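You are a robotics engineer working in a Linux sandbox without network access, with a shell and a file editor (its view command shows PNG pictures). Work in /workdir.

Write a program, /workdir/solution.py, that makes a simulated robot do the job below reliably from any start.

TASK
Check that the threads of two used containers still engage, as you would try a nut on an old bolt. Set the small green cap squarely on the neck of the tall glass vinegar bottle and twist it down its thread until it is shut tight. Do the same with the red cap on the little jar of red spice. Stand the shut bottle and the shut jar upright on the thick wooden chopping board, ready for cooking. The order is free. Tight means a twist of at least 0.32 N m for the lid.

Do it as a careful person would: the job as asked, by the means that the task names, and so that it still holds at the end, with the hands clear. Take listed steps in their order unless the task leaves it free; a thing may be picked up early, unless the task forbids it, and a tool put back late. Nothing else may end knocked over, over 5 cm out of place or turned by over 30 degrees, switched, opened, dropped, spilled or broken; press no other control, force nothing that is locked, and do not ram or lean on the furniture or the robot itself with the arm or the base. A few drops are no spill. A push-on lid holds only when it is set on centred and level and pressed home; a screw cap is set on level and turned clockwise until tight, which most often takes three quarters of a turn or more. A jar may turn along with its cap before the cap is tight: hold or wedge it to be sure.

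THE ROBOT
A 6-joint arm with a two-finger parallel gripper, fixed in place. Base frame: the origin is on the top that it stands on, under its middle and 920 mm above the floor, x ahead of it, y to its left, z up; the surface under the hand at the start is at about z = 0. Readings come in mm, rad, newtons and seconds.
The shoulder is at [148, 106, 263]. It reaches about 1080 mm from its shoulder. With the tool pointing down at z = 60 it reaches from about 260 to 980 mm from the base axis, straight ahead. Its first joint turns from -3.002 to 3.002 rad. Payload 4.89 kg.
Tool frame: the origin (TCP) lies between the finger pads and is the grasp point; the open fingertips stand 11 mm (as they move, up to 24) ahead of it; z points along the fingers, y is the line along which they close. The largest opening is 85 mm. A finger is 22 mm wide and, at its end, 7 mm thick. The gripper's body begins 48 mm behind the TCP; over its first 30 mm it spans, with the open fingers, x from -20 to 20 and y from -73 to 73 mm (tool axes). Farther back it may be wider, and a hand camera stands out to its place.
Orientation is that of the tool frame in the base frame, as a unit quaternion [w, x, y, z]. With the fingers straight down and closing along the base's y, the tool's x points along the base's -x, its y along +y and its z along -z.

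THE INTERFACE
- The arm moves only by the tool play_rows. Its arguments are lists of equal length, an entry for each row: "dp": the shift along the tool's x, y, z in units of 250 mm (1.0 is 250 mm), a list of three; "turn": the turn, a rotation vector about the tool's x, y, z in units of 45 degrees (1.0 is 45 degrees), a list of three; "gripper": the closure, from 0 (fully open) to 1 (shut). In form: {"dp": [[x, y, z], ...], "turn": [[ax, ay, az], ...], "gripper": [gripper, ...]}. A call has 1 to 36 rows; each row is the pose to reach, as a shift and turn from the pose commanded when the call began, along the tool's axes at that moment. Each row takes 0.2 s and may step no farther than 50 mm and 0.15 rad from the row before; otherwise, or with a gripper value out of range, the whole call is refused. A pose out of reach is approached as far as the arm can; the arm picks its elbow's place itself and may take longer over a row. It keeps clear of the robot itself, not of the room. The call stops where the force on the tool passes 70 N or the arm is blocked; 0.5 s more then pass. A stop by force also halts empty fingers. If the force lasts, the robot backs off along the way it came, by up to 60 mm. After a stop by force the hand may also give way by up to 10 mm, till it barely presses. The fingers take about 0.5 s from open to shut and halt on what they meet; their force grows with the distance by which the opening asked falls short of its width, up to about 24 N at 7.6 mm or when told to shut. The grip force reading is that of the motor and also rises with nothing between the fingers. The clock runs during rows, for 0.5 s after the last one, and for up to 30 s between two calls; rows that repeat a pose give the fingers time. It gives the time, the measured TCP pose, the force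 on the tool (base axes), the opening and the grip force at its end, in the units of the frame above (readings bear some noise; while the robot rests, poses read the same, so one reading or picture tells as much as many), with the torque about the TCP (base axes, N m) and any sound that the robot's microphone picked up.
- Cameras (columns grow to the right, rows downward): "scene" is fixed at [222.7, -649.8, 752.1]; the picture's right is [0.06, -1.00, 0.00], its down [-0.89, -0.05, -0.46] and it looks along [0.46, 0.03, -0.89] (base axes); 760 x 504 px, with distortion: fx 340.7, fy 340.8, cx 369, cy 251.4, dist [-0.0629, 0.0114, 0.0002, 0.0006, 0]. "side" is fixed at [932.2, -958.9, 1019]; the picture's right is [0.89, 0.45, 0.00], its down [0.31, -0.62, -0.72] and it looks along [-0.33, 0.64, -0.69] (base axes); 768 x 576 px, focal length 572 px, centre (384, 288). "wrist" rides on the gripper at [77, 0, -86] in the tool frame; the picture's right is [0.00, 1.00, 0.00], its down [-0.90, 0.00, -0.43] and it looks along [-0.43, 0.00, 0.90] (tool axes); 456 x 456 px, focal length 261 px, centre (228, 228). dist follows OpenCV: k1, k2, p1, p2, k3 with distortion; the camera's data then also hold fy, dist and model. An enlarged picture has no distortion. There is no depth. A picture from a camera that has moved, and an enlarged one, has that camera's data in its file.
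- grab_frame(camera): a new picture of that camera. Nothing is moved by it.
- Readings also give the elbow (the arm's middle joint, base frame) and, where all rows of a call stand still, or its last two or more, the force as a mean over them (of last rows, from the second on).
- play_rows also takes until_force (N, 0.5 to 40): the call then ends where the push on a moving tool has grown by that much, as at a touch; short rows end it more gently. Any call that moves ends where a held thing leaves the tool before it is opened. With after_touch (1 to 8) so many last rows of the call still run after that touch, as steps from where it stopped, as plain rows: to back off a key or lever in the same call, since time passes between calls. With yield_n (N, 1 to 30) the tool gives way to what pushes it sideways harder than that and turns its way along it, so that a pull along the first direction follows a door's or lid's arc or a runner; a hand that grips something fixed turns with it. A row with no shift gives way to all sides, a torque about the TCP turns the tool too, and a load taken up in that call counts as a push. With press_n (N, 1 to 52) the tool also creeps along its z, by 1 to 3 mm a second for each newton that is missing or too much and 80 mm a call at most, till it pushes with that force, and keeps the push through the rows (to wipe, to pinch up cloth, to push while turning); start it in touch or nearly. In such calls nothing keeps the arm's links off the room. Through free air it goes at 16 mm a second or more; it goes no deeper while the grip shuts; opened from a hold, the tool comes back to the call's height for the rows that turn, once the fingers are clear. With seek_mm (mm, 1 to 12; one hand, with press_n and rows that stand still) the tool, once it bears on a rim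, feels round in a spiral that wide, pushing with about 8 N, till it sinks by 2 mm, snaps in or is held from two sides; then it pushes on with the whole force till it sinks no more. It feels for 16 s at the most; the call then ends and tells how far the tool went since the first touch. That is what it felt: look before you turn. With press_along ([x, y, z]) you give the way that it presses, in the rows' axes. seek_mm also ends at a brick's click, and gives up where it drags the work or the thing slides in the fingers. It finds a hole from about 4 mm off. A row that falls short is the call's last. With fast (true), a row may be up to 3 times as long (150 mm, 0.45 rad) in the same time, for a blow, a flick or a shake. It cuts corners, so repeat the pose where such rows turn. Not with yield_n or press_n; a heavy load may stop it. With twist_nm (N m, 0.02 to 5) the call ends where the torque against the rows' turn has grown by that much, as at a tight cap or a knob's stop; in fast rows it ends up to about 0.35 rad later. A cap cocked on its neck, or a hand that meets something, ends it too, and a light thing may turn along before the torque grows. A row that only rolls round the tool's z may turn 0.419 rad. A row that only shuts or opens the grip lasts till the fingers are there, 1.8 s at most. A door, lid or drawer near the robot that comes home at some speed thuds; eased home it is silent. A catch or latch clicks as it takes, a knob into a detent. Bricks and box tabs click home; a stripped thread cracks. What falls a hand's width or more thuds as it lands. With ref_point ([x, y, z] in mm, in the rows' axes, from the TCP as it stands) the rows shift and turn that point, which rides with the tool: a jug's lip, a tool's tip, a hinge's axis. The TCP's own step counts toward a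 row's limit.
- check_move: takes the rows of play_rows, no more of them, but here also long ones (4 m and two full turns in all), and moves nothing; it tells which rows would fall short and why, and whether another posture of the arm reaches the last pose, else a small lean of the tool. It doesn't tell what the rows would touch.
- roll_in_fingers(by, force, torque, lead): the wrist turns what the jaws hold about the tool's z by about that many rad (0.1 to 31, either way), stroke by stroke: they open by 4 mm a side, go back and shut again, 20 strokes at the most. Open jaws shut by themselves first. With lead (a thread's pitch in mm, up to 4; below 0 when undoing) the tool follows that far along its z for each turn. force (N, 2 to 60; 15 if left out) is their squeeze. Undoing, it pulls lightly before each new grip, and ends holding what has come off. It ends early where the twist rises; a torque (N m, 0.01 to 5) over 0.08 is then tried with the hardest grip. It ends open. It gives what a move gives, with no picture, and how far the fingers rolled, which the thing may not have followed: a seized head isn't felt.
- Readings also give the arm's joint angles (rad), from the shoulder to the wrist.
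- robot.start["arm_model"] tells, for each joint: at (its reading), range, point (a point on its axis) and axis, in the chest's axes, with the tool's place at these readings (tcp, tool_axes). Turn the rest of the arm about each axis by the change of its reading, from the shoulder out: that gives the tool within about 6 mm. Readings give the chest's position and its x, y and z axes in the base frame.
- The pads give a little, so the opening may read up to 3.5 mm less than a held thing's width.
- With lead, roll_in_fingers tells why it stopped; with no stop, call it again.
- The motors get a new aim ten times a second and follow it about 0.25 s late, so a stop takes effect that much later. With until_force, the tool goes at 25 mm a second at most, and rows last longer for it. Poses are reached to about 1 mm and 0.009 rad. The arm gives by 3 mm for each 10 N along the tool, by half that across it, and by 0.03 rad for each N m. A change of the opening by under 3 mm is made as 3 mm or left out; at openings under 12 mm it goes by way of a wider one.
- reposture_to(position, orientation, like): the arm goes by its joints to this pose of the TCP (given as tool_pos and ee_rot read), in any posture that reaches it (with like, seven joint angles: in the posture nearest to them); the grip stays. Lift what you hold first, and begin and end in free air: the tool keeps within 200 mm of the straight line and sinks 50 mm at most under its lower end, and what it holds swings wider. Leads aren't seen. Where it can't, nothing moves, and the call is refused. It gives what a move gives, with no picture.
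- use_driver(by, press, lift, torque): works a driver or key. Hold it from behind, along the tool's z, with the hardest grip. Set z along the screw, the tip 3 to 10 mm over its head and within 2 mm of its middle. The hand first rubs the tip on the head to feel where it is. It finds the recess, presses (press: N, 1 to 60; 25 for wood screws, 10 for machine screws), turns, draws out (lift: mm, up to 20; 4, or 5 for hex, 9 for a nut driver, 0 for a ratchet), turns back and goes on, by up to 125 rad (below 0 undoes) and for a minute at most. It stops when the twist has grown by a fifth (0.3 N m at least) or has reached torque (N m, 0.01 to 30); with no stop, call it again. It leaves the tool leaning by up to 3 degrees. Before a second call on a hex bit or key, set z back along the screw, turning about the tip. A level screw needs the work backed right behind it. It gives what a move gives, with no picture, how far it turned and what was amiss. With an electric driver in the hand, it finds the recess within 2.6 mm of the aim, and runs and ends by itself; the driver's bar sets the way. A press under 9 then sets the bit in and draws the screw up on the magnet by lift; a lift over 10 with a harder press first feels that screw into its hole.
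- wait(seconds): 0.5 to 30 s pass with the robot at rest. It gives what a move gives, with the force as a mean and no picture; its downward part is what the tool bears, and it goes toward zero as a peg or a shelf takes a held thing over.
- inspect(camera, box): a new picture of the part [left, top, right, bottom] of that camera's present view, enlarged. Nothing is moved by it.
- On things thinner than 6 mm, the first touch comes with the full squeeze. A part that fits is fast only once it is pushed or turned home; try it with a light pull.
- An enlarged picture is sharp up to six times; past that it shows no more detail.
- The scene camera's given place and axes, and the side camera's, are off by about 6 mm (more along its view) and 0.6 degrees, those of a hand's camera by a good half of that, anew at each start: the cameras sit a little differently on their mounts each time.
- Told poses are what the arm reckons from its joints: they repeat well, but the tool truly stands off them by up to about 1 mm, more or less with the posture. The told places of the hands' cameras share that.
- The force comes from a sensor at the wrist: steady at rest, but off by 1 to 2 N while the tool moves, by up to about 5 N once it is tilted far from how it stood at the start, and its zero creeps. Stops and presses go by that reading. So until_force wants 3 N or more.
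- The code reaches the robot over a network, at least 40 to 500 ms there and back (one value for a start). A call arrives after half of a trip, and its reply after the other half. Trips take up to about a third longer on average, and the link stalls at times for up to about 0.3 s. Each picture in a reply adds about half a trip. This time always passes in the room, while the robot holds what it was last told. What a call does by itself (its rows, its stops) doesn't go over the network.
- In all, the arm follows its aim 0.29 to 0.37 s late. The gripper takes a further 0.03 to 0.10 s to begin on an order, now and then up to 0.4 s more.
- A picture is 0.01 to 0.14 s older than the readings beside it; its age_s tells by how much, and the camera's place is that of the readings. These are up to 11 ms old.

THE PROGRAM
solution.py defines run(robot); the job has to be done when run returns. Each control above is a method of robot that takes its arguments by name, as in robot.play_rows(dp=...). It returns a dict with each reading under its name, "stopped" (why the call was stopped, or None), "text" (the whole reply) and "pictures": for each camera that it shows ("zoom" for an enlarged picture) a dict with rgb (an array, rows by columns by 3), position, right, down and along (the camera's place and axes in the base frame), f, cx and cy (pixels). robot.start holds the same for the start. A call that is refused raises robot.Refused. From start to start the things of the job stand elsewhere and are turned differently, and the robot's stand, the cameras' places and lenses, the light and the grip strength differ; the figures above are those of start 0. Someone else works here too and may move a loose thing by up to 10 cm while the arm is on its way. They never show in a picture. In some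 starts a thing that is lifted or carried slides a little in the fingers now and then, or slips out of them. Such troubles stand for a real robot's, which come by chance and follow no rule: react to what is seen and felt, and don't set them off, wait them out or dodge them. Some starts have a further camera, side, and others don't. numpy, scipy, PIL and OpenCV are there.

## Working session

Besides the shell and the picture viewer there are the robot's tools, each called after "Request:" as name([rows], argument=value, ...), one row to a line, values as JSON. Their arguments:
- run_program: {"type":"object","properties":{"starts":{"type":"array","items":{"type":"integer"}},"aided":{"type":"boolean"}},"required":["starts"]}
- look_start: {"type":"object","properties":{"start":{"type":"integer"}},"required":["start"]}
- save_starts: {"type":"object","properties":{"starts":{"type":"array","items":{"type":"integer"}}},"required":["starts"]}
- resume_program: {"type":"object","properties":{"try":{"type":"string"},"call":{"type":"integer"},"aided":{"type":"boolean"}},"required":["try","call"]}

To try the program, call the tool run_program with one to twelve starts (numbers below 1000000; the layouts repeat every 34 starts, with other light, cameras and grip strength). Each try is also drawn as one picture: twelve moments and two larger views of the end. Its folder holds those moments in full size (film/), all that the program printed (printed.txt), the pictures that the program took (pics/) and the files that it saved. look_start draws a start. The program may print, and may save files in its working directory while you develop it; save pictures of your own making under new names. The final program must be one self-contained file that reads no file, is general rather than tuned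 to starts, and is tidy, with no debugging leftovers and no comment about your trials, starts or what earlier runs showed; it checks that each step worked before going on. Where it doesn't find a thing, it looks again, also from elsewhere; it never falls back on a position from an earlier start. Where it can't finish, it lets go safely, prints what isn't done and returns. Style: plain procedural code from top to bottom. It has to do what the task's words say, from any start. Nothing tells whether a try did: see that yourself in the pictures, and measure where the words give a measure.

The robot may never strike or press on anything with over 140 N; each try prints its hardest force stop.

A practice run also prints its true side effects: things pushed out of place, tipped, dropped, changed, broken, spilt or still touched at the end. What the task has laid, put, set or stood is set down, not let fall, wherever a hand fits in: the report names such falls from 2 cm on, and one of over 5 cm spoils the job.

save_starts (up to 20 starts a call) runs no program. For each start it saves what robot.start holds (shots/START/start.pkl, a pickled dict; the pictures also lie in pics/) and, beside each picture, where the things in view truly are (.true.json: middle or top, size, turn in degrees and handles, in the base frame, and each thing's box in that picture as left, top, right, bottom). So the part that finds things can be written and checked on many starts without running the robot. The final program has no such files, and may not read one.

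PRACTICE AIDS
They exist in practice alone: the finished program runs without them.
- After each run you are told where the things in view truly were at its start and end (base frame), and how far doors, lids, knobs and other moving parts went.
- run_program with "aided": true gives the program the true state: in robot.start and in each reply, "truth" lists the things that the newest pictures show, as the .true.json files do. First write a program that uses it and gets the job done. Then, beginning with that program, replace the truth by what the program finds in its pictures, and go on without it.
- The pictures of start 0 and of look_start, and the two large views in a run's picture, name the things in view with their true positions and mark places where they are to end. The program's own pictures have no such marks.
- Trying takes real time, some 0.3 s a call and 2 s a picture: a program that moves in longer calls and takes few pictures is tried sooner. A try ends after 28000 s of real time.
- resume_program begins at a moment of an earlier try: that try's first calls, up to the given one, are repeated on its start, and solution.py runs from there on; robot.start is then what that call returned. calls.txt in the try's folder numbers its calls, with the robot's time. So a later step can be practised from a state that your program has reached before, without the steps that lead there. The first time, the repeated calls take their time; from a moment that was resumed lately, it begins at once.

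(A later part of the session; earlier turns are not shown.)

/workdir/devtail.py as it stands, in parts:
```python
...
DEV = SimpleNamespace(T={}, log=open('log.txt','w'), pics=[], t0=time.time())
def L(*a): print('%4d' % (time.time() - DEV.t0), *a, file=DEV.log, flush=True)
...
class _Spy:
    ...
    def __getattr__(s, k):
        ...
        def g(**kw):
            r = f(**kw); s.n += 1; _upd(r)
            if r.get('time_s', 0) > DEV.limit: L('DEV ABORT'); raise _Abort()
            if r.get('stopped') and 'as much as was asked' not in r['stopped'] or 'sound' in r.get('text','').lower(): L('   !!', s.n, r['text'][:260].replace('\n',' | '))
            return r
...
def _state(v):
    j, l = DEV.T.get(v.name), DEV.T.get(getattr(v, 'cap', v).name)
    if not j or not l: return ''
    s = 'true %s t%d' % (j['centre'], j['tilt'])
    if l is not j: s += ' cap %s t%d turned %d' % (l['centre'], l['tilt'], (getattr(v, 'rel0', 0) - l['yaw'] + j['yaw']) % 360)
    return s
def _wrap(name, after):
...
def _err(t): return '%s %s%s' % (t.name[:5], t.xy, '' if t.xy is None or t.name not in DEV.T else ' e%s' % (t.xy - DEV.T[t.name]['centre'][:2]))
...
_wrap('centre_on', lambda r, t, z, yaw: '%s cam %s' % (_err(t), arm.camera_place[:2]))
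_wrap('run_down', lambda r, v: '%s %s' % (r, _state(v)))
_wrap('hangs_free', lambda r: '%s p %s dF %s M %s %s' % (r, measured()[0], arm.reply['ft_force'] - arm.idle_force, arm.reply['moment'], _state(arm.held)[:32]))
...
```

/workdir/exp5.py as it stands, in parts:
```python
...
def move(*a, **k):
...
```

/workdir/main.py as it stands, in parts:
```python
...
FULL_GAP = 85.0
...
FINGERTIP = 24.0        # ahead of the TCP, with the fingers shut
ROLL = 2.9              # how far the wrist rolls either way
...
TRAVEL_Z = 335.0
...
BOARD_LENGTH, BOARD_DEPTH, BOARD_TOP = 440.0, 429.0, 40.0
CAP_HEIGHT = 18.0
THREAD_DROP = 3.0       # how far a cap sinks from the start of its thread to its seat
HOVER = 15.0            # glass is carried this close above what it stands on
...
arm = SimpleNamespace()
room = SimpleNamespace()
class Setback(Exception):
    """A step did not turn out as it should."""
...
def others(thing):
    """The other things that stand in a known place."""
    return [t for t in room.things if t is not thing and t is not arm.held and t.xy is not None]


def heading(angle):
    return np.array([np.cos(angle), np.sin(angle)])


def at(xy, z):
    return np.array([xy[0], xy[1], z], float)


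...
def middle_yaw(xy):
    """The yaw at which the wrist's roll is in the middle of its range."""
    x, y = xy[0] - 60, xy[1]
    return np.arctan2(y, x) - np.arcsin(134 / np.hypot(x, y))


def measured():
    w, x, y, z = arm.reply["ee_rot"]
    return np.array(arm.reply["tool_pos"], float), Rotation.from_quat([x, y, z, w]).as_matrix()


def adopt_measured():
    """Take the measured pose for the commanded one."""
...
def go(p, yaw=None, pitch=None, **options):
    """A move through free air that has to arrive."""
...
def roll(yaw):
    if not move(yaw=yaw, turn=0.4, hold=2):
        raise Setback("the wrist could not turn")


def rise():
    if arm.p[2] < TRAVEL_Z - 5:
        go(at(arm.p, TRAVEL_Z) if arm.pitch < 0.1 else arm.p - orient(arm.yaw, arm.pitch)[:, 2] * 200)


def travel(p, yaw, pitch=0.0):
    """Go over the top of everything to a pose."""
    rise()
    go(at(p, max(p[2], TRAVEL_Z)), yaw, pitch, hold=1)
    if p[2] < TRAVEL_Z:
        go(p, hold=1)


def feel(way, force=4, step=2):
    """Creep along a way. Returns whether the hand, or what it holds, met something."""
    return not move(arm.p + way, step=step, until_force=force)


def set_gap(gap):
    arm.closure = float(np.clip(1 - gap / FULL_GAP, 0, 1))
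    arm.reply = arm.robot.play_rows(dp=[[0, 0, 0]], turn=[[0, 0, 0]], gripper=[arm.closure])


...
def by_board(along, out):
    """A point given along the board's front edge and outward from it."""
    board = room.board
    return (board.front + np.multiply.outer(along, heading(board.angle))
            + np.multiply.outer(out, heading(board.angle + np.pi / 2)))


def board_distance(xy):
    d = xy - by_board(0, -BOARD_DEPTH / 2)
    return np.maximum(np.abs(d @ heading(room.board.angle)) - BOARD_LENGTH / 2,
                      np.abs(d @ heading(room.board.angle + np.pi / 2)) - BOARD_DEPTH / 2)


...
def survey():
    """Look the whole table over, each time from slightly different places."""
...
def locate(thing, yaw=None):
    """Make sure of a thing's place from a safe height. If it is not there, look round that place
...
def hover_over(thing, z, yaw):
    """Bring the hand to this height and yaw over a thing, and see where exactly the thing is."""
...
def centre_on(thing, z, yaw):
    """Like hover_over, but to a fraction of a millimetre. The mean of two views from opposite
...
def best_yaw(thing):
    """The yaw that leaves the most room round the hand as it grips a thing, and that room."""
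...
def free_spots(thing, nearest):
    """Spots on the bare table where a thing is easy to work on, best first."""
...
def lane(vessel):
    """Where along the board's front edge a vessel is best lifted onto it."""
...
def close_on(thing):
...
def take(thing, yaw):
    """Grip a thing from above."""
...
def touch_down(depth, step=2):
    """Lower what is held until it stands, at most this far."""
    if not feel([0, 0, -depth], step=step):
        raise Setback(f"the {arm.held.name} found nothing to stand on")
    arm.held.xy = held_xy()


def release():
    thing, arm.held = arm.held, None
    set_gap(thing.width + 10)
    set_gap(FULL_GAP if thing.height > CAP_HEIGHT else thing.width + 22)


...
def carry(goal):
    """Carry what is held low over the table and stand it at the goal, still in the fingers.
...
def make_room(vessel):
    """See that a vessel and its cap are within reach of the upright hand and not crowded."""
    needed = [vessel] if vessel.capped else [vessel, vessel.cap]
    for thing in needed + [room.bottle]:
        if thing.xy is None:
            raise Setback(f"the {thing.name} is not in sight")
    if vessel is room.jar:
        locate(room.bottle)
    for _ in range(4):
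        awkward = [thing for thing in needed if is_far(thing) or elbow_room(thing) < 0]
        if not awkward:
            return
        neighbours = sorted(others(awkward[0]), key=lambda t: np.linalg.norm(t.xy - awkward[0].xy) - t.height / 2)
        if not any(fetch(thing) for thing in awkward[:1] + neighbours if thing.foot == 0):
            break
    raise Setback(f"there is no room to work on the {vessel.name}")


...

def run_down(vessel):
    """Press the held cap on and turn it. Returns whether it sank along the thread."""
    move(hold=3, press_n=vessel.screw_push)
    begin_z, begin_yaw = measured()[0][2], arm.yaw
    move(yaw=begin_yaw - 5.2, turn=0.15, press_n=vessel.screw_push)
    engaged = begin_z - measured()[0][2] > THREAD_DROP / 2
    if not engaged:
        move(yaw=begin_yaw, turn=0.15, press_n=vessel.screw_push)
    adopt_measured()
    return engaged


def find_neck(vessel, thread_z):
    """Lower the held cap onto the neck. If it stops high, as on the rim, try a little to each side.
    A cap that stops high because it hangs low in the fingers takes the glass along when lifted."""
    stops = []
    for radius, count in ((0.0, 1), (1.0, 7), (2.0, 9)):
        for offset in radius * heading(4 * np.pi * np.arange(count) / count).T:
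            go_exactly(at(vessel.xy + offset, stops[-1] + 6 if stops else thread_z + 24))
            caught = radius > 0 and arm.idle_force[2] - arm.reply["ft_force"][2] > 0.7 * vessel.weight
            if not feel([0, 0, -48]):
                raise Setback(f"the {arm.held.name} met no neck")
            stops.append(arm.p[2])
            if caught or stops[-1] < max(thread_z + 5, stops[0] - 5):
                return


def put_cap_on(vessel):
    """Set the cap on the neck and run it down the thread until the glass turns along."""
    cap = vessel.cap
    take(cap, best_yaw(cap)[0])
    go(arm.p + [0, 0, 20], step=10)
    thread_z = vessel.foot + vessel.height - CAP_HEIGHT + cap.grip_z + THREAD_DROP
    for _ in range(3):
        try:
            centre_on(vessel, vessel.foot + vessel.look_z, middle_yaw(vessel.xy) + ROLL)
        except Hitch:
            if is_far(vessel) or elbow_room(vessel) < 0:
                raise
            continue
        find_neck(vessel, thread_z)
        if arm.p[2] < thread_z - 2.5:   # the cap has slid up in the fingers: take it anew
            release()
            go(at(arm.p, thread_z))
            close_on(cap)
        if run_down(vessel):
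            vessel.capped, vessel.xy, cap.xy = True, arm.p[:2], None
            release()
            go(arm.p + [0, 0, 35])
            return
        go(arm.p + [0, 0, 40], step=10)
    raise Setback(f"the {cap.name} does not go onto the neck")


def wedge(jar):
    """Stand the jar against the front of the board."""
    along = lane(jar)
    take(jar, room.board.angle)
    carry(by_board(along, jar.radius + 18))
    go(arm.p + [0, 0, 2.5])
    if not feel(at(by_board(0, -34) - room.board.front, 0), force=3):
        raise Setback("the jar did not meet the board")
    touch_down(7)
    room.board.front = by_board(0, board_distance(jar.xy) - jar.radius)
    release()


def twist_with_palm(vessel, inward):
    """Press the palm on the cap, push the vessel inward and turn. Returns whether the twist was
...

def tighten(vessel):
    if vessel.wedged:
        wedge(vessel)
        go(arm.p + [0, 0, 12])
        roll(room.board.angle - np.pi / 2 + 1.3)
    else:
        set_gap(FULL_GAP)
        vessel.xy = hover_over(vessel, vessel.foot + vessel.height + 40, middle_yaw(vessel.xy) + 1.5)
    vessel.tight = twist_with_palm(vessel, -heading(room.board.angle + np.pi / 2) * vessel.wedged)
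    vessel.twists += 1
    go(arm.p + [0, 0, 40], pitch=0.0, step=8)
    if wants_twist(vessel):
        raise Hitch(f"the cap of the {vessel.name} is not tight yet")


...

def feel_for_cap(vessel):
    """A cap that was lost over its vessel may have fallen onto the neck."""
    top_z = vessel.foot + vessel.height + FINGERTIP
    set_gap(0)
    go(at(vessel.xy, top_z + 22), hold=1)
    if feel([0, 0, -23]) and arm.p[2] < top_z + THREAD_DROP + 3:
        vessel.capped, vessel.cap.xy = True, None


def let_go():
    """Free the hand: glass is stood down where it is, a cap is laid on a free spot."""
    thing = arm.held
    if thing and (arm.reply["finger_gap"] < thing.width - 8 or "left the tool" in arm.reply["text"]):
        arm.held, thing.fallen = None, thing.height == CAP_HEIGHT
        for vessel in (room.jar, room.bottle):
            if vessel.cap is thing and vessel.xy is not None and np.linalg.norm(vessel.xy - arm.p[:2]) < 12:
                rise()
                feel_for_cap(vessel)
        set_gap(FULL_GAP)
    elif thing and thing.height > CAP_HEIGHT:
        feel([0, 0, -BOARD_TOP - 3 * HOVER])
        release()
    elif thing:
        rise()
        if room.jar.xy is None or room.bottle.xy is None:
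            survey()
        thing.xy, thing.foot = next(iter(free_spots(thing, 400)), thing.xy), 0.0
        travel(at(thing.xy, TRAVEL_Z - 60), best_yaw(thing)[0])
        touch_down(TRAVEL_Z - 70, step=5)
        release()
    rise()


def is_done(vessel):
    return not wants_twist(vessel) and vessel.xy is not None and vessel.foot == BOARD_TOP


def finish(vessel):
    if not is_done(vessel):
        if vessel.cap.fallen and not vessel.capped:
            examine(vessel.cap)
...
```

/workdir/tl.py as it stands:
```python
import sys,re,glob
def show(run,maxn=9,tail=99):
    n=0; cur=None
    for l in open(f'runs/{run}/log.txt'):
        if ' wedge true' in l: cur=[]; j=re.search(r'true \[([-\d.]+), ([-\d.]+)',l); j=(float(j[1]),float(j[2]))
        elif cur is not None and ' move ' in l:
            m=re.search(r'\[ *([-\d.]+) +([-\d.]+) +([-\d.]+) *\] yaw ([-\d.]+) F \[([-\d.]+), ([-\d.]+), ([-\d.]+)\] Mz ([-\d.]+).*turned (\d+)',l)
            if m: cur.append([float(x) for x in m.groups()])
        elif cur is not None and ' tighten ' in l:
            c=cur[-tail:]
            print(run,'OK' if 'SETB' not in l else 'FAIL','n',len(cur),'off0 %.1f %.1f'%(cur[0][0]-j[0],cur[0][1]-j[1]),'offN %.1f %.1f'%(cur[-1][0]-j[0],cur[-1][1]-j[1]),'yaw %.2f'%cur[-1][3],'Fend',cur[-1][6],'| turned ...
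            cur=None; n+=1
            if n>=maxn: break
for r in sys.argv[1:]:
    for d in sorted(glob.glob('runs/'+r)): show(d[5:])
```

```bash
cd /workdir && ./lg 10 . 170 | grep -v ' move ' | sed -n 1,28p; echo; ./lg 13 . 170 | grep -v ' move ' | sed -n '/FAULT drop/,$p' | head -14; echo; ./lg 1 . 170 | grep -v ' move ' | sed -n '/FAULT drop/,$p' | head -14;  echo; ./lg 3 . 170 | grep -v ' move ' | sed -n '/FAULT drop/,$p' | head -14
```

```text
 0 CASE red_over_kick
 47 15 survey red c [531. -48.] +1 | green [780. -48.] +0 | spice [618. 102.] e[1. -1.] +0 | vineg [1068. 9.] e[1. 3.] +2
 60 17 study_board [426. -196.8] 0.002 clutter 96 true [422, -410, 20]
 102 30 centre_on red c [529.8 -50.2] e[-0.2 -0.2] cam [79.5 -1.1]
 123 37 close_on red cap gap 38.8 f 23.6 p [529.2 -50. 25.6] true [530, -50, 9] t0
 142 41 fit_outline reach 30 share 0.68 shift [-1.2 1.4]
 148 FAULT drop red cap [616.8 103.4 175. ]
 157 45 hover_over SETBACK Setback the red cap slipped out of the fingers
 157 45 centre_on SETBACK Setback the red cap slipped out of the fingers
 157 45 put_cap_on SETBACK Setback the red cap slipped out of the fingers
 211 64 survey red c [639. 117.] e[24. 11.] +0 | green [777. -48.] e[-3. 2.] +0 | spice [636. 105.] e[19. 2.] +0 | vineg [1062. 9.] e[-5. 3.] +2
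 220 66 study_board [426. -194.6] 0.002 clutter 98 true [422, -410, 20]
 229 69 patch_of None true [615, 106, 103]
 232 71 patch_of (([600. , 108.2]), ([19.1, 44.9]), np.float64(0.4475199864218963)) true [615, 106, 103]
 235 73 patch_of (([621.8, 91. ]), ([49.3, 25.2]), np.float64(0.18919900325676975)) true [615, 106, 103]
 235 73 examine red c [621.8 91. ] e[6.8 -15. ] axis 1.7599953300516664 true {'centre': [615, 106, 103], 'tilt': 21, 'yaw': 167}
 242 75 fetch true [615, 106, 103] t21 t=115
 242 75 route (15, [([613. , 117.5]), ([470., 10.])])
 249 78 fit_outline reach 30 share 0.40 shift [-11.7 7.9]
 252 80 fit_outline reach 125 share 0.50 shift [-12.4 7.5]
 264 83 fit_outline reach 125 share 0.28 shift [-26.6 -14.1]
 264 83 locate SETBACK Setback the spice jar is not in sight
 264 83 hover_over SETBACK Setback the spice jar is not in sight
 264 83 fetch SETBACK Setback the spice jar is not in sight
 305 101 survey red c [636. 129.] e[21. 23.] +0 | green [780. -48.] e[0. 2.] +0 | spice None +0 | vineg [1065. 6.] e[-2. 0.] +3
 314 104 study_board [426. -194.5] 0.001 clutter 83 true [422, -410, 20]
 325 108 patch_of (([612.9, 105.6]), ([50.7, 36.8]), np.float64(0.1685969555114849)) true [615, 106, 103]
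 327 110 patch_of (([616.8, 93.3]), ([49.6, 28.2]), np.float64(0.1478493493678704)) true [615, 106, 103]

 762 FAULT drop green cap [851.1 8.4 295. ]
 772 198 hover_over SETBACK Setback the green cap slipped out of the fingers
 772 198 centre_on SETBACK Setback the green cap slipped out of the fingers
 772 198 put_cap_on SETBACK Setback the green cap slipped out of the fingers
 858 219 survey red c None +1 | green None +0 | spice [456. -288.] e[0. 2.] +0 | vineg [861. 12.] e[11. 3.] +0
 872 222 study_board [426. -247.7] 0.005 clutter 189 true [421, -463, 20]
 872 222 locate SETBACK Setback the green cap is not in sight
 872 222 examine SETBACK Setback the green cap is not in sight
 921 238 survey red c None +1 | green None +0 | spice [456. -291.] e[0. -1.] +0 | vineg [849. 9.] e[-1. 0.] +1
 936 241 study_board [426. -247.4] 0.005 clutter 193 true [421, -463, 20]
 936 241 locate SETBACK Setback the green cap is not in sight
 936 241 examine SETBACK Setback the green cap is not in sight
 996 258 survey red c None +1 | green None +0 | spice [459. -291.] e[3. -1.] +0 | vineg [849. 15.] e[-1. 6.] +2
1011 260 study_board [426. -247.4] 0.008 clutter 197 true [421, -463, 20]

 132 FAULT drop red cap [666.4 3.8 175. ]
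 140 45 hover_over SETBACK Setback the red cap slipped out of the fingers
 140 45 centre_on SETBACK Setback the red cap slipped out of the fingers
 140 45 put_cap_on SETBACK Setback the red cap slipped out of the fingers
 153 49 feel True [666.5 3.4 130.2] F [-0.4, 0.3, 0.7]
 195 69 survey red c None +1 | green [780. -102.] e[0. -2.] +1 | spice [669. 3.] e[2. -1.] +0 | vineg [894. -66.] e[-2. -5.] +1
 202 71 study_board [423. -244.] 0.004 clutter 162 true [422, -460, 20]
 227 82 close_on spice jar gap 43.7 f 32.8 p [668.9 3.5 70. ] true [667, 4, 50] t0 cap [667, 4, 98] t0 turned 339
 227 82 route (15, [([452.8, -204.4])])
 235 84 hangs_free True p [632.8 -31.1 84.8] dF [0. -1. -1.8] M [0.14, -0.08, 0.01] true [631, -31, 65] t0 cap
 239 85 hangs_free True p [597.1 -66.1 85.2] dF [-0.4 -0.5 -2. ] M [0.07, -0.11, 0.01] true [595, -66, 65] t0 cap
 244 86 hangs_free True p [561.2 -100.3 85.1] dF [0.3 -0.2 -2.5] M [0.01, -0.03, 0.01] true [559, -100, 65] t0 ca
 247 87 hangs_free True p [525.4 -135.6 85.4] dF [0.6 -0.2 -2.3] M [0.03, 0, 0.01] true [524, -136, 65] t0 ca
 251 88 hangs_free True p [489.4 -170.3 85.1] dF [0.4 0. -2.5] M [0, 0.01, 0] true [487, -170, 65] t0 ca

 694 FAULT drop green cap [851. 9.4 295. ]
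 705 180 hover_over SETBACK Setback the green cap slipped out of the fingers
 705 180 centre_on SETBACK Setback the green cap slipped out of the fingers
 705 180 put_cap_on SETBACK Setback the green cap slipped out of the fingers
 725 184 feel True [851.4 9. 262.3] F [-0.1, 0.1, 0.8]
 794 201 survey red c None +1 | green None +1 | spice [405. -288.] e[0. 1.] +0 | vineg [852. 9.] e[3. -2.] +0
 812 203 study_board [375. -248.7] -0.008 clutter 158 true [372, -460, 20]
1043 259 tighten SETBACK Hitch the cap of the vinegar bottle is not tight yet
1230 303 tighten true [849, 9, 117] t0 cap [849, 9, 228] t0 turned 265 t=443
1257 312 close_on vinegar bottle gap 31.2 f 25.3 p [849. 9.5 228.2] true [849, 9, 117] t0 cap [849, 9, 228] t0 turned 265
1257 312 route (15, [([305.4, -203.1])])
1268 314 hangs_free True p [804.2 -8.5 242.4] dF [0. 0.3 -7.5] M [-0.01, -0.03, -0.01] true [804, -9, 131] t0 cap
1276 315 hangs_free True p [758.9 -26.9 242.9] dF [-0.2 0.1 -7.6] M [0.05, -0.04, 0] true [759, -27, 131] t0 ca
1283 316 hangs_free True p [713.5 -44.8 242.8] dF [-0.2 -0.2 -7.9] M [0.09, -0.04, 0.02] true [713, -45, 131] t0 ca
```

```bash
cd /workdir && cp main.py main_v3.py && python - <<'EOF'
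s=open('main.py').read()
def rep(a,b):
    global s
    assert s.count(a)==1,(s.count(a),a)
    s=s.replace(a,b)

rep('''            return
        neighbours = sorted(''','''            return
        for thing in others(awkward[0]):
            if thing.foot == 0:
                locate(thing)
        neighbours = sorted(''')

rep('''    """Press the held cap on and turn it. Returns whether it sank along the thread."""
    move(hold=3, press_n=vessel.screw_push)
    begin_z, begin_yaw = measured()[0][2], arm.yaw
    move(yaw=begin_yaw - 5.2, turn=0.15, press_n=vessel.screw_push)
    engaged = begin_z - measured()[0][2] > THREAD_DROP / 2
    if not engaged:
        move(yaw=begin_yaw, turn=0.15, press_n=vessel.screw_push)
    adopt_measured()
    return engaged
''','''    """Press the held cap on and turn it until the glass turns along. If it has not sunk along the
    thread, it is turned back and lifted off again."""
    move(hold=3, press_n=vessel.screw_push)
    begin_z, begin_yaw = measured()[0][2], arm.yaw
    move(yaw=begin_yaw - 5.2, turn=0.15, press_n=vessel.screw_push)
    vessel.capped = begin_z - measured()[0][2] > THREAD_DROP / 2
    if not vessel.capped:
        move(yaw=begin_yaw, turn=0.15, press_n=vessel.screw_push)
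    adopt_measured()
    if vessel.capped:
        vessel.xy, vessel.cap.xy = arm.p[:2], None
        release()
    go(arm.p + [0, 0, 40], step=10)
''')

rep('''    """Set the cap on the neck and run it down the thread until the glass turns along."""
''','''    """Set the cap on the neck and run it down the thread."""
''')
rep('''        if run_down(vessel):
            vessel.capped, vessel.xy, cap.xy = True, arm.p[:2], None
            release()
            go(arm.p + [0, 0, 35])
            return
        go(arm.p + [0, 0, 40], step=10)
''','''        run_down(vessel)
        if vessel.capped:
            return
''')

rep('''    """Stand the jar against the front of the board."""
    along = lane(jar)
    take(jar, room.board.angle)
    carry(by_board(along, jar.radius + 18))
    go(arm.p + [0, 0, 2.5])
    if not feel(at(by_board(0, -34) - room.board.front, 0), force=3):
        raise Setback("the jar did not meet the board")
    touch_down(7)
    room.board.front = by_board(0, board_distance(jar.xy) - jar.radius)
    release()
''','''    """Stand the jar against the front of the board, anew if it has shifted in the fingers on the way."""
    along = lane(jar)
    for _ in range(3):
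        take(jar, room.board.angle)
        carry(by_board(along, jar.radius + 18))
        go(arm.p + [0, 0, 2.5])
        if not feel(at(by_board(0, -34) - room.board.front, 0), force=3):
            raise Setback("the jar did not meet the board")
        touch_down(7)
        release()
        if stray_of(jar, room.board.angle - 0.27) < 3.5:
            jar.xy = arm.p[:2]
            room.board.front = by_board(0, board_distance(jar.xy) - jar.radius)
            return
    raise Setback("the jar does not stay against the board")
''')

rep('''def wedge(jar):
''','''def stray_of(vessel, yaw):
    """Lift the open hand off a vessel and see how far from the hand's axis it stands."""
    vessel.xy = arm.p[:2]
    go(at(arm.p, vessel.foot + vessel.height + 40), pitch=0.0, step=12)
    vessel.xy = hover_over(vessel, arm.p[2], yaw)
    return np.linalg.norm(vessel.xy - arm.p[:2])


def wedge(jar):
''')

rep('''def tighten(vessel):
    if vessel.wedged:
        wedge(vessel)
        go(arm.p + [0, 0, 12])
        roll(room.board.angle - np.pi / 2 + 1.3)
''','''def tighten(vessel):
    """Give the last twist. What is read at the wrist counts only if the vessel has stayed under the palm."""
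    if vessel.wedged:
        wedge(vessel)
''')
rep('''    vessel.tight = twist_with_palm(vessel, -heading(room.board.angle + np.pi / 2) * vessel.wedged)
    vessel.twists += 1
    go(arm.p + [0, 0, 40], pitch=0.0, step=8)
''','''    high_twist = twist_with_palm(vessel, -heading(room.board.angle + np.pi / 2) * vessel.wedged)
    vessel.twists += 1
    vessel.tight = stray_of(vessel, arm.yaw) < 13 and high_twist
''')

a=s.index('def feel_for_cap(vessel):'); b=s.index('def is_done(vessel):')
s=s[:a]+'''def feel_for_cap(vessel):
    """A cap that was lost over its vessel may have fallen onto the neck. If it sits on the thread
    it is run down, and if it lies askew it is taken off."""
    cap, top, yaw = vessel.cap, vessel.foot + vessel.height, middle_yaw(vessel.xy) + ROLL
    travel(at(vessel.xy, top + FINGERTIP + 35), yaw)
    set_gap(0)
    if not feel([0, 0, -36]):
        return
    raised = arm.p[2] - FINGERTIP - top
    go(arm.p + [0, 0, 15])
    set_gap(FULL_GAP)
    vessel.capped = raised < THREAD_DROP + 3
    if vessel.capped:
        centre_on(vessel, top + 40, yaw)
    go(at(vessel.xy, top + raised - CAP_HEIGHT + cap.grip_z), step=10, hold=1)
    close_on(cap)
    if vessel.capped:
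        run_down(vessel)


def let_go():
    """Free the hand: glass is stood down where it is, a cap is laid on a free spot."""
    thing = arm.held
    if thing and (arm.reply["finger_gap"] < thing.width - 8 or "left the tool" in arm.reply["text"]):
        arm.held, thing.fallen = None, thing.height == CAP_HEIGHT
        set_gap(FULL_GAP)
        for vessel in (room.jar, room.bottle):
            if (vessel.cap is thing and vessel.xy is not None and arm.p[2] > vessel.height
                    and np.linalg.norm(vessel.xy - arm.p[:2]) < 100):
                feel_for_cap(vessel)
    if arm.held and thing.height > CAP_HEIGHT:
        feel([0, 0, -BOARD_TOP - 3 * HOVER])
        release()
    elif arm.held:
        rise()
        if room.jar.xy is None or room.bottle.xy is None:
            survey()
        thing.xy, thing.foot = next(iter(free_spots(thing, 400)), thing.xy), 0.0
        travel(at(thing.xy, TRAVEL_Z - 60), best_yaw(thing)[0])
        touch_down(TRAVEL_Z - 70, step=5)
        release()
    rise()


'''+s[b:]
open('main.py','w').write(s)
d=open('devtail.py').read()
d=d.replace("_wrap('run_down', lambda r, v: '%s %s' % (r, _state(v)))","_wrap('run_down', lambda r, v: '%s %s' % (v.capped, _state(v)))\n_wrap('stray_of', lambda r, v, y: '%.1f %s' % (r, _err(v)))\n_wrap('feel_for_cap', lambda r, v: '%s %s' % (v.capped, _state(v)))")
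open('devtail.py','w').write(d)
EOF
./mke exp5.py && echo ok
```

```text
ok
```

```bash
cd /workdir && python - <<'EOF'
s=open('main.py').read()
def rep(a,b):
    global s
    assert s.count(a)==1,(s.count(a),a)
    s=s.replace(a,b)
rep('''    vessel.xy = arm.p[:2]
    go(at(arm.p, vessel.foot + vessel.height + 40), pitch=0.0, step=12)
    vessel.xy = hover_over(vessel, arm.p[2], yaw)
    return np.linalg.norm(vessel.xy - arm.p[:2])
''','''    vessel.xy = axis = measured()[0][:2]
    go(at(axis, vessel.foot + vessel.height + 40), pitch=0.0, step=12)
    vessel.xy = hover_over(vessel, arm.p[2], yaw)
    return np.linalg.norm(vessel.xy - axis)
''')
rep('''        release()
        if stray_of(jar, room.board.angle - 0.27) < 3.5:
            jar.xy = arm.p[:2]
''','''        release()
        felt_at = jar.xy
        if stray_of(jar, room.board.angle - 0.27) < 3.5:
            jar.xy = felt_at
''')
open('main.py','w').write(s)
EOF
./mke exp5.py && echo ok
```

```text
ok
```

Request:
run_program(starts=[6,10,13,14,1,3], aided=true)

```text
start 6: the program ran to its end; ended at 503 s after 317 calls; force stops 0; side effects: none; picture: runs/029_start6/film.png
truly, at the start (base frame, mm): vinegar bottle middle [1058.0, -44.0, 117.0], turned -76.0 degrees; spice jar middle [636.0, -157.0, 50.0], turned 154.0 degrees; chopping board middle [422.0, -460.0, 20.0], turned 180.0 degrees; glass water bowl middle [432.0, -460.0, 83.0], turned -180.0 degrees; peeled potato middle [569.0, -340.0, 63.0], turned -161.0 degrees
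truly, at the end (base frame, mm): vinegar bottle middle [358.0, -306.0, 157.0], turned -138.0 degrees; spice jar middle [457.0, -292.0, 90.0], turned 10.0 degrees; chopping board middle [421.0, -463.0, 20.0], turned -180.0 degrees; lid middle [358.0, -306.0, 268.0], turned -14.0 degrees; lid middle [457.0, -292.0, 135.0], turned -106.0 degrees; peeled potato middle [567.0, -343.0, 63.0], turned -161.0 degrees; glass water bowl middle [431.0, -463.0, 83.0], turned -180.0 degrees
truly, parts that move: cloth drawer slides from 0 (shut) to 350 (open) mm: 0 at the start, 0 to 0 on the way, 0 at the end
Trying again: the spice jar slipped out of the fingers
The spice jar is shut tight and stands on the board.
The vinegar bottle is shut tight and stands on the board.

start 10: the program ran to its end; ended at 573 s after 362 calls; force stops 0; side effects: none; picture: runs/029_start10/film.png
truly, at the start (base frame, mm): vinegar bottle middle [1067.0, 6.0, 117.0], turned 110.0 degrees; spice jar middle [617.0, 103.0, 50.0], turned -18.0 degrees; chopping board middle [422.0, -410.0, 20.0], turned 180.0 degrees
truly, at the end (base frame, mm): vinegar bottle middle [270.0, -253.0, 157.0], turned 50.0 degrees; spice jar middle [459.0, -238.0, 90.0], turned -142.0 degrees; chopping board middle [422.0, -410.0, 20.0], turned -180.0 degrees; lid middle [270.0, -253.0, 268.0], turned -89.0 degrees; lid middle [459.0, -238.0, 135.0], turned 129.0 degrees; peeled potato middle [568.0, -291.0, 63.0], turned -161.0 degrees; glass water bowl middle [432.0, -411.0, 83.0], turned -180.0 degrees
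Trying again: the red cap slipped out of the fingers
The spice jar is shut tight and stands on the board.
The vinegar bottle is shut tight and stands on the board.

start 13: the program ran to its end; ended at 567 s after 379 calls; force stops 0; side effects: none; picture: runs/029_start13/film.png
truly, at the start (base frame, mm): vinegar bottle middle [1027.0, -16.0, 117.0], turned 85.0 degrees; spice jar middle [844.0, 12.0, 50.0], turned -18.0 degrees; chopping board middle [422.0, -460.0, 20.0], turned 180.0 degrees; lid middle [530.0, -100.0, 9.0], turned 180.0 degrees; peeled potato middle [569.0, -340.0, 63.0], turned -161.0 degrees
truly, at the end (base frame, mm): vinegar bottle middle [358.0, -301.0, 157.0], turned 29.0 degrees; spice jar middle [457.0, -291.0, 90.0], turned 105.0 degrees; chopping board middle [422.0, -461.0, 20.0], turned -180.0 degrees; lid middle [358.0, -301.0, 268.0], turned 179.0 degrees; lid middle [457.0, -291.0, 135.0], turned -175.0 degrees; peeled potato middle [568.0, -341.0, 63.0], turned -161.0 degrees; glass water bowl middle [432.0, -461.0, 83.0], turned -180.0 degrees
Trying again: the cap of the spice jar is not tight yet
Trying again: the green cap slipped out of the fingers
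The spice jar is shut tight and stands on the board.
The vinegar bottle is shut tight and stands on the board.

start 14: the program ran to its end; ended at 460 s after 277 calls; force stops 0; side effects: none; picture: runs/029_start14/film.png
truly, at the start (base frame, mm): vinegar bottle middle [919.0, -71.0, 117.0], turned 63.0 degrees; spice jar middle [678.0, 54.0, 50.0], turned 78.0 degrees; chopping board middle [472.0, -460.0, 20.0], turned 180.0 degrees; glass water bowl middle [482.0, -460.0, 83.0], turned -180.0 degrees; potato middle [145.0, -448.0, 88.0], turned -85.0 degrees; potato middle [134.0, -375.0, 72.0], turned 136.0 degrees; peeled potato middle [619.0, -340.0, 63.0], turned -161.0 degrees; potato middle [93.0, -475.0, 77.0], turned 123.0 degrees
truly, at the end (base frame, mm): vinegar bottle middle [393.0, -300.0, 157.0], turned 6.0 degrees; spice jar middle [494.0, -289.0, 90.0], turned -56.0 degrees; chopping board middle [471.0, -462.0, 20.0], turned -180.0 degrees; lid middle [393.0, -300.0, 268.0], turned 7.0 degrees; lid middle [494.0, -289.0, 135.0], turned -57.0 degrees; peeled potato middle [618.0, -342.0, 63.0], turned -161.0 degrees; glass water bowl middle [481.0, -462.0, 83.0], turned -180.0 degrees
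truly, parts that move: cloth drawer slides from 0 (shut) to 350 (open) mm: 0 at the start, 0 to 0 on the way, 0 at the end
Trying again: the red cap has been moved
The spice jar is shut tight and stands on the board.
The vinegar bottle is shut tight and stands on the board.

start 1: the program ran to its end; ended at 901 s after 633 calls; force stops 0; side effects: none; picture: runs/029_start1/film.png
truly, at the start (base frame, mm): vinegar bottle middle [896.0, -61.0, 117.0], turned -171.0 degrees; spice jar middle [667.0, 4.0, 50.0], turned 143.0 degrees; chopping board middle [422.0, -460.0, 20.0], turned 180.0 degrees; peeled potato middle [569.0, -340.0, 63.0], turned -161.0 degrees; glass water bowl middle [432.0, -460.0, 83.0], turned 180.0 degrees; lid middle [530.0, -100.0, 9.0], turned 180.0 degrees
truly, at the end (base frame, mm): vinegar bottle middle [354.0, -300.0, 157.0], turned 128.0 degrees; spice jar middle [666.0, 5.0, 50.0], turned 139.0 degrees; chopping board middle [422.0, -460.0, 20.0], turned 180.0 degrees; lid middle [668.0, 13.0, 103.0], turned 160.0 degrees
truly, parts that move: cloth drawer slides from 0 (shut) to 350 (open) mm: 0 at the start, 0 to 0 on the way, 0 at the end
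Trying again: the red cap slipped out of the fingers
Trying again: the fingers closed to 20 mm, not on the red cap
Trying again: the spice jar has been moved
Trying again: the spice jar has been moved
Trying again: the spice jar has been moved
Trying again: the spice jar has been moved
Trying again: the spice jar has been moved
Trying again: the spice jar has been moved
Trying again: the spice jar does not show from close by
Trying again: the fingers closed to 0 mm, not on the spice jar
Trying again: the spice jar does not show from close by
Trying again: the spice jar has been moved
Trying again: the spice jar does not show from close by
Trying again: the spice jar does not show from close by
DEV ABORT

start 3: the program ran to its end; ended at 570 s after 374 calls; force stops 0; side effects: none; picture: runs/029_start3/film.png
truly, at the start (base frame, mm): vinegar bottle middle [922.0, -94.0, 117.0], turned 154.0 degrees; spice jar middle [425.0, -10.0, 50.0], turned -149.0 degrees; chopping board middle [372.0, -460.0, 20.0], turned 180.0 degrees; lid middle [480.0, -100.0, 9.0], turned 180.0 degrees; peeled potato middle [519.0, -340.0, 63.0], turned -161.0 degrees
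truly, at the end (base frame, mm): vinegar bottle middle [308.0, -309.0, 157.0], turned 96.0 degrees; spice jar middle [408.0, -290.0, 90.0], turned 72.0 degrees; chopping board middle [371.0, -462.0, 20.0], turned -180.0 degrees; lid middle [308.0, -309.0, 268.0], turned -169.0 degrees; lid middle [408.0, -290.0, 135.0], turned -164.0 degrees; peeled potato middle [517.0, -342.0, 63.0], turned -161.0 degrees; glass water bowl middle [381.0, -462.0, 83.0], turned -180.0 degrees
truly, parts that move: cloth drawer slides from 0 (shut) to 350 (open) mm: 0 at the start, 0 to 0 on the way, 0 at the end
Trying again: the green cap slipped out of the fingers
The spice jar is shut tight and stands on the board.
The vinegar bottle is shut tight and stands on the board.
```

```bash
cd /workdir; ./lg 1 . 170 | grep -v ' move ' | sed -n '/FAULT drop/,$p' | head -24; for s in 6 10 13 14 3; do echo == $s; ./lg $s 'stray|tighten|feel_for|run_down|FAULT' 150; done
```

```text
 90 FAULT drop red cap [666.7 3.7 175. ]
 96 45 hover_over SETBACK Setback the red cap slipped out of the fingers
 96 45 centre_on SETBACK Setback the red cap slipped out of the fingers
 96 45 put_cap_on SETBACK Setback the red cap slipped out of the fingers
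 112 52 feel True [667.6 3.2 142. ] F [0.2, -0.1, 1.8]
 122 58 close_on SETBACK Setback the fingers closed to 20 mm, not on the red cap
 122 58 feel_for_cap SETBACK Setback the fingers closed to 20 mm, not on the red cap
 154 75 survey red c [708. -9.] e[36. -20.] +0 | green [783. -102.] e[3. -2.] +1 | spice [699. 15.] e[30. 10.] +0 | vineg [894. -66.] e[-2. -5.] +1
 160 77 study_board [423. -243.8] 0.000 clutter 166 true [422, -460, 20]
 167 80 patch_of None true [672, 11, 103]
 169 82 patch_of None true [672, 11, 103]
 175 85 patch_of (([646.9, -8. ]), ([42.7, 56.2]), np.float64(0.18873777704548167)) true [672, 11, 103]
 177 87 patch_of (([673.4, 7.4]), ([50.6, 51.2]), np.float64(1.2822088673809127)) true [672, 11, 103]
 177 87 examine red c [673.4 7.4] e[1.4 -3.6] axis None true {'centre': [672, 11, 103], 'tilt': 35, 'yaw': 149}
 188 93 fit_outline reach 30 share 0.57 shift [-26.9 7.9]
 191 95 fit_outline reach 125 share 0.75 shift [-30.4 10.4]
 195 97 fetch true [672, 11, 103] t35 t=149
 195 97 route (15, [([510., -50.])])
 200 100 fit_outline reach 30 share 0.62 shift [18.9 -16.3]
 200 100 hover_over SETBACK Hitch the spice jar has been moved
 200 100 fetch SETBACK Hitch the spice jar has been moved
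 203 102 patch_of None true [672, 11, 103]
 205 104 patch_of None true [672, 11, 103]
 212 107 patch_of (([651.6, -12.4]), ([28.4, 56.8]), np.float64(0.08163634864058562)) true [672, 11, 103]
== 6
 162 62 run_down True true [637, -158, 50] t0 cap [637, -158, 95] t0 turned 246
 231 89 stray_of 1.1 spice [455.5 -224.3] e[-1.5 -0.3]
 432 130 stray_of 8.6 spice [468.3 -225.3] e[0.3 0.7]
 432 130 tighten true [468, -226, 50] t0 cap [468, -226, 95] t0 turned 269 t=200
 480 FAULT drop spice jar [456. -212.7 125. ]
 942 256 run_down True true [849, 9, 117] t0 cap [849, 9, 228] t0 turned 250
1047 284 stray_of 1.8 vineg [847.8 6. ] e[-2.2 -3. ]
1047 284 tighten true [850, 9, 117] t0 cap [850, 9, 228] t0 turned 270 t=446
== 10
 100 FAULT drop red cap [616.7 103.7 175. ]
 135 57 feel_for_cap False true [616, 101, 50] t1 cap [614, 105, 103] t26 turned 172
 325 143 run_down True true [617, 102, 50] t0 cap [617, 102, 95] t0 turned 245
 395 172 stray_of 1 spice [458. -174.8] e[0. -0.8]
 584 207 stray_of 7.4 spice [468.5 -173. ] e[-0.5 0. ]
 584 207 tighten true [469, -173, 50] t0 cap [469, -173, 95] t0 turned 269 t=328
 958 299 run_down True true [850, 67, 117] t0 cap [850, 67, 228] t0 turned 250
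1055 326 stray_of 1.7 vineg [848.8 63.9] e[-1.2 -3.1]
1055 326 tighten true [850, 67, 117] t0 cap [850, 67, 228] t0 turned 269 t=512
== 13
 166 65 run_down True true [847, 10, 50] t0 cap [847, 10, 96] t0 turned 184
 250 96 stray_of 0.4 spice [455.5 -223.1] e[-1.5 0.9]
 486 146 stray_of 7.5 spice [468. -223.1] e[1. -0.1]
 486 146 tighten SETBACK Hitch the cap of the spice jar is not tight yet
 586 173 stray_of 0.5 spice [455.9 -224.1] e[-1.1 0.9]
 736 201 stray_of 5.4 spice [464.5 -223. ] e[-0.5 1. ]
 736 201 tighten true [465, -224, 50] t0 cap [465, -224, 95] t0 turned 285 t=291
 942 FAULT drop green cap [850.5 7.7 295. ]
1087 300 run_down True true [848, 8, 117] t0 cap [848, 8, 228] t0 turned 250
1087 300 feel_for_cap True true [848, 8, 117] t0 cap [848, 8, 228] t0 turned 250
1280 346 stray_of 2 vineg [848.1 8.1] e[-0.9 -0.9]
1280 346 tighten true [849, 9, 117] t0 cap [849, 9, 228] t0 turned 270 t=513
== 14
 44 FAULT shift red cap [70. 60.]
 111 FAULT shift spice jar [-60. 60.]
 181 67 run_down True true [679, 54, 50] t0 cap [679, 54, 95] t0 turned 246
 256 96 stray_of 1.1 spice [493.1 -223. ] e[-0.9 1. ]
 442 133 stray_of 8.7 spice [505.4 -222.6] e[0.4 1.4]
 442 133 tighten true [505, -224, 50] t0 cap [505, -224, 95] t0 turned 269 t=214
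 505 FAULT shift green cap [-80. 50.]
 832 222 run_down True true [669, 10, 117] t0 cap [669, 10, 228] t0 turned 252
 936 248 stray_of 2.4 vineg [668.1 7.3] e[-1.9 -1.7]
 936 248 tighten true [670, 9, 117] t0 cap [670, 9, 228] t0 turned 270 t=406
== 3
 206 86 run_down True true [426, -9, 50] t0 cap [426, -9, 95] t0 turned 246
 266 112 stray_of 0.6 spice [407.7 -223.8] e[-0.3 -0.8]
 469 152 stray_of 8.1 spice [419.1 -225.2] e[0.1 -0.2]
 469 152 tighten true [419, -225, 50] t0 cap [419, -225, 95] t0 turned 269 t=220
 701 FAULT drop green cap [851.1 9.3 295. ]
 777 232 feel_for_cap False true [849, 10, 117] t0 cap [852, 9, 236] t24 turned 357
1137 313 run_down True true [849, 10, 117] t0 cap [849, 10, 228] t0 turned 254
1255 340 stray_of 1.6 vineg [848.9 7.7] e[-2.1 -2.3]
1255 340 tighten true [851, 10, 117] t0 cap [851, 10, 228] t0 turned 270 t=513
```

```bash
cd /workdir && ./lg 13 . 170 | sed -n 3,16p; python tl.py '029_start13' | cut -c1-400; ./lg 13 ' move ' 120 | sed -n '3,75p' | awk '{printf "%s ", $NF}'; echo; ls runs/*_start13
```

```text
 39 17 study_board [426. -246.8] 0.005 clutter 181 true [422, -460, 20]
 68 30 centre_on red c [530. -100.] e[0. -0.] cam [80.6 -0.3]
 82 37 close_on red cap gap 39.2 f 31.5 p [530.2 -99.8 25.4] true [530, -100, 9] t0
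 114 48 centre_on spice [844.3 11.7] e[0.3 -0.3] cam [81.6 -0.4]
 126 53 feel True [845. 11.3 125.4] F [-0.2, 0.5, 0.3]
 137 58 feel True [845.7 12. 125.3] F [0.5, -0.3, 0.7]
 142 59 move [846. 11.7 124.6] yaw 2.74 F [-2.7, -0.2, 13.6] Mz -0.01 108] t1 turned 0
 160 61 move [847.1 11.9 111.8] yaw -2.46 F [0.7, -1, 13.8] Mz 0.01 96] t1 turned 184
 164 63 release spi [847, 10, 50] t0 red [847, 10, 96] t0
 166 65 run_down True true [847, 10, 50] t0 cap [847, 10, 96] t0 turned 184
 166 65 put_cap_on true [847, 10, 50] t0 cap [847, 10, 96] t0 turned 184 t=99
 185 75 close_on spice jar gap 41.9 f 31.7 p [845.6 10.4 70.3] true [847, 10, 50] t0 cap [847, 10, 96] t0 turned 184
 185 75 route (15, [([455.8, -207.2])])
 192 77 hangs_free True p [802.2 -14. 85.4] dF [0.7 0.4 -2.3] M [0.02, 0.11, 0] true [803, -14, 65] t0 cap
029_start13 FAIL n 41 off0 -0.2 -1.2 offN 3.8 -1.2 yaw -3.30 Fend 53.5 | turned 184 286 | Mz 2 1 -1 0 1 2 5 4 2 4 3 4 4 4 4 5 5 16 14 18 24 25 28 28 32 32 36 26 23 35 40 43 39 48 46 45 37 36
029_start13 OK n 19 off0 0.7 -1.5 offN 5.1 -2.8 yaw -1.54 Fend 51.0 | turned 285 285 | Mz 14 21 33 33 44 41 28 28 36 44 24 42 38 41 25 44
184 184 185 188 193 196 200 204 209 212 217 221 226 231 234 238 243 248 252 256 261 264 267 270 272 274 275 277 278 278 278 279 278 280 282 284 286 286 286 286 286 285 285 285 286 285 286 286 286 285 286 285 285 285 286 286 286 285 285 285 0 250 250 250 250 250 250 254 259 262 266 270 270 
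runs/023_start13:
calls.txt
data.pkl
film
film.png
log.txt
pics
printed.txt
solution.py

runs/024_start13:
calls.txt
film
film.png
log.txt
pics
printed.txt
solution.py

runs/028_start13:
calls.txt
data.pkl
film
film.png
log.txt
pics
printed.txt
solution.py

runs/029_start13:
calls.txt
data.pkl
film
film.png
log.txt
pics
printed.txt
solution.py
```

```bash
cd /workdir && python - <<'EOF'
s=open('main.py').read()
def rep(a,b):
    global s
    assert s.count(a)==1,(s.count(a),a)
    s=s.replace(a,b)
rep('''    stops = []
    for radius, count''','''    stops, upward = [], []
    for radius, count''')
rep('''            caught = radius > 0 and arm.idle_force[2] - arm.reply["ft_force"][2] > 0.7 * vessel.weight
''','''            upward.append(arm.robot.wait(seconds=1.0)["ft_force"][2])
            caught = np.median(upward[:-1] or upward) - upward[-1] > 0.7 * vessel.weight
''')
rep('''    raised = arm.p[2] - FINGERTIP - top
    go(arm.p + [0, 0, 15])
    set_gap(FULL_GAP)
    vessel.capped = raised < THREAD_DROP + 3
''','''    vessel.capped = arm.p[2] - FINGERTIP < top + THREAD_DROP + 3
    go(arm.p + [0, 0, 15])
    set_gap(FULL_GAP)
''')
rep('''    go(at(vessel.xy, top + raised - CAP_HEIGHT + cap.grip_z), step=10, hold=1)
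''','''    go(at(vessel.xy, thread_height(vessel)), step=10, hold=1)
''')
rep('''    thread_z = vessel.foot + vessel.height - CAP_HEIGHT + cap.grip_z + THREAD_DROP
''','''    thread_z = thread_height(vessel)
''')
rep('''def run_down(vessel):
''','''def thread_height(vessel):
    """The height of the TCP when the cap in the fingers sits at the start of the thread."""
    return vessel.foot + vessel.height + THREAD_DROP - CAP_HEIGHT + vessel.cap.grip_z


def run_down(vessel):
''')
open('main.py','w').write(s)
d=open('devtail.py').read()
d=d.replace("            if r.get('time_s', 0) > DEV.limit","            if k == 'wait': L('   wait', r['ft_force'], r['moment'])\n            if r.get('time_s', 0) > DEV.limit")
open('devtail.py','w').write(d)
EOF
sed -n '/^def find_neck/,/^def put_cap_on/p' main.py; ./mk
```

```text
def find_neck(vessel, thread_z):
    """Lower the held cap onto the neck. If it stops high, as on the rim, try a little to each side.
    A cap that stops high because it hangs low in the fingers takes the glass along when lifted."""
    stops, upward = [], []
    for radius, count in ((0.0, 1), (1.0, 7), (2.0, 9)):
        for offset in radius * heading(4 * np.pi * np.arange(count) / count).T:
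            go_exactly(at(vessel.xy + offset, stops[-1] + 6 if stops else thread_z + 24))
            upward.append(arm.robot.wait(seconds=1.0)["ft_force"][2])
            caught = np.median(upward[:-1] or upward) - upward[-1] > 0.7 * vessel.weight
            if not feel([0, 0, -48]):
                raise Setback(f"the {arm.held.name} met no neck")
            stops.append(arm.p[2])
            if caught or stops[-1] < max(thread_z + 5, stops[0] - 5):
                return


def put_cap_on(vessel):
```

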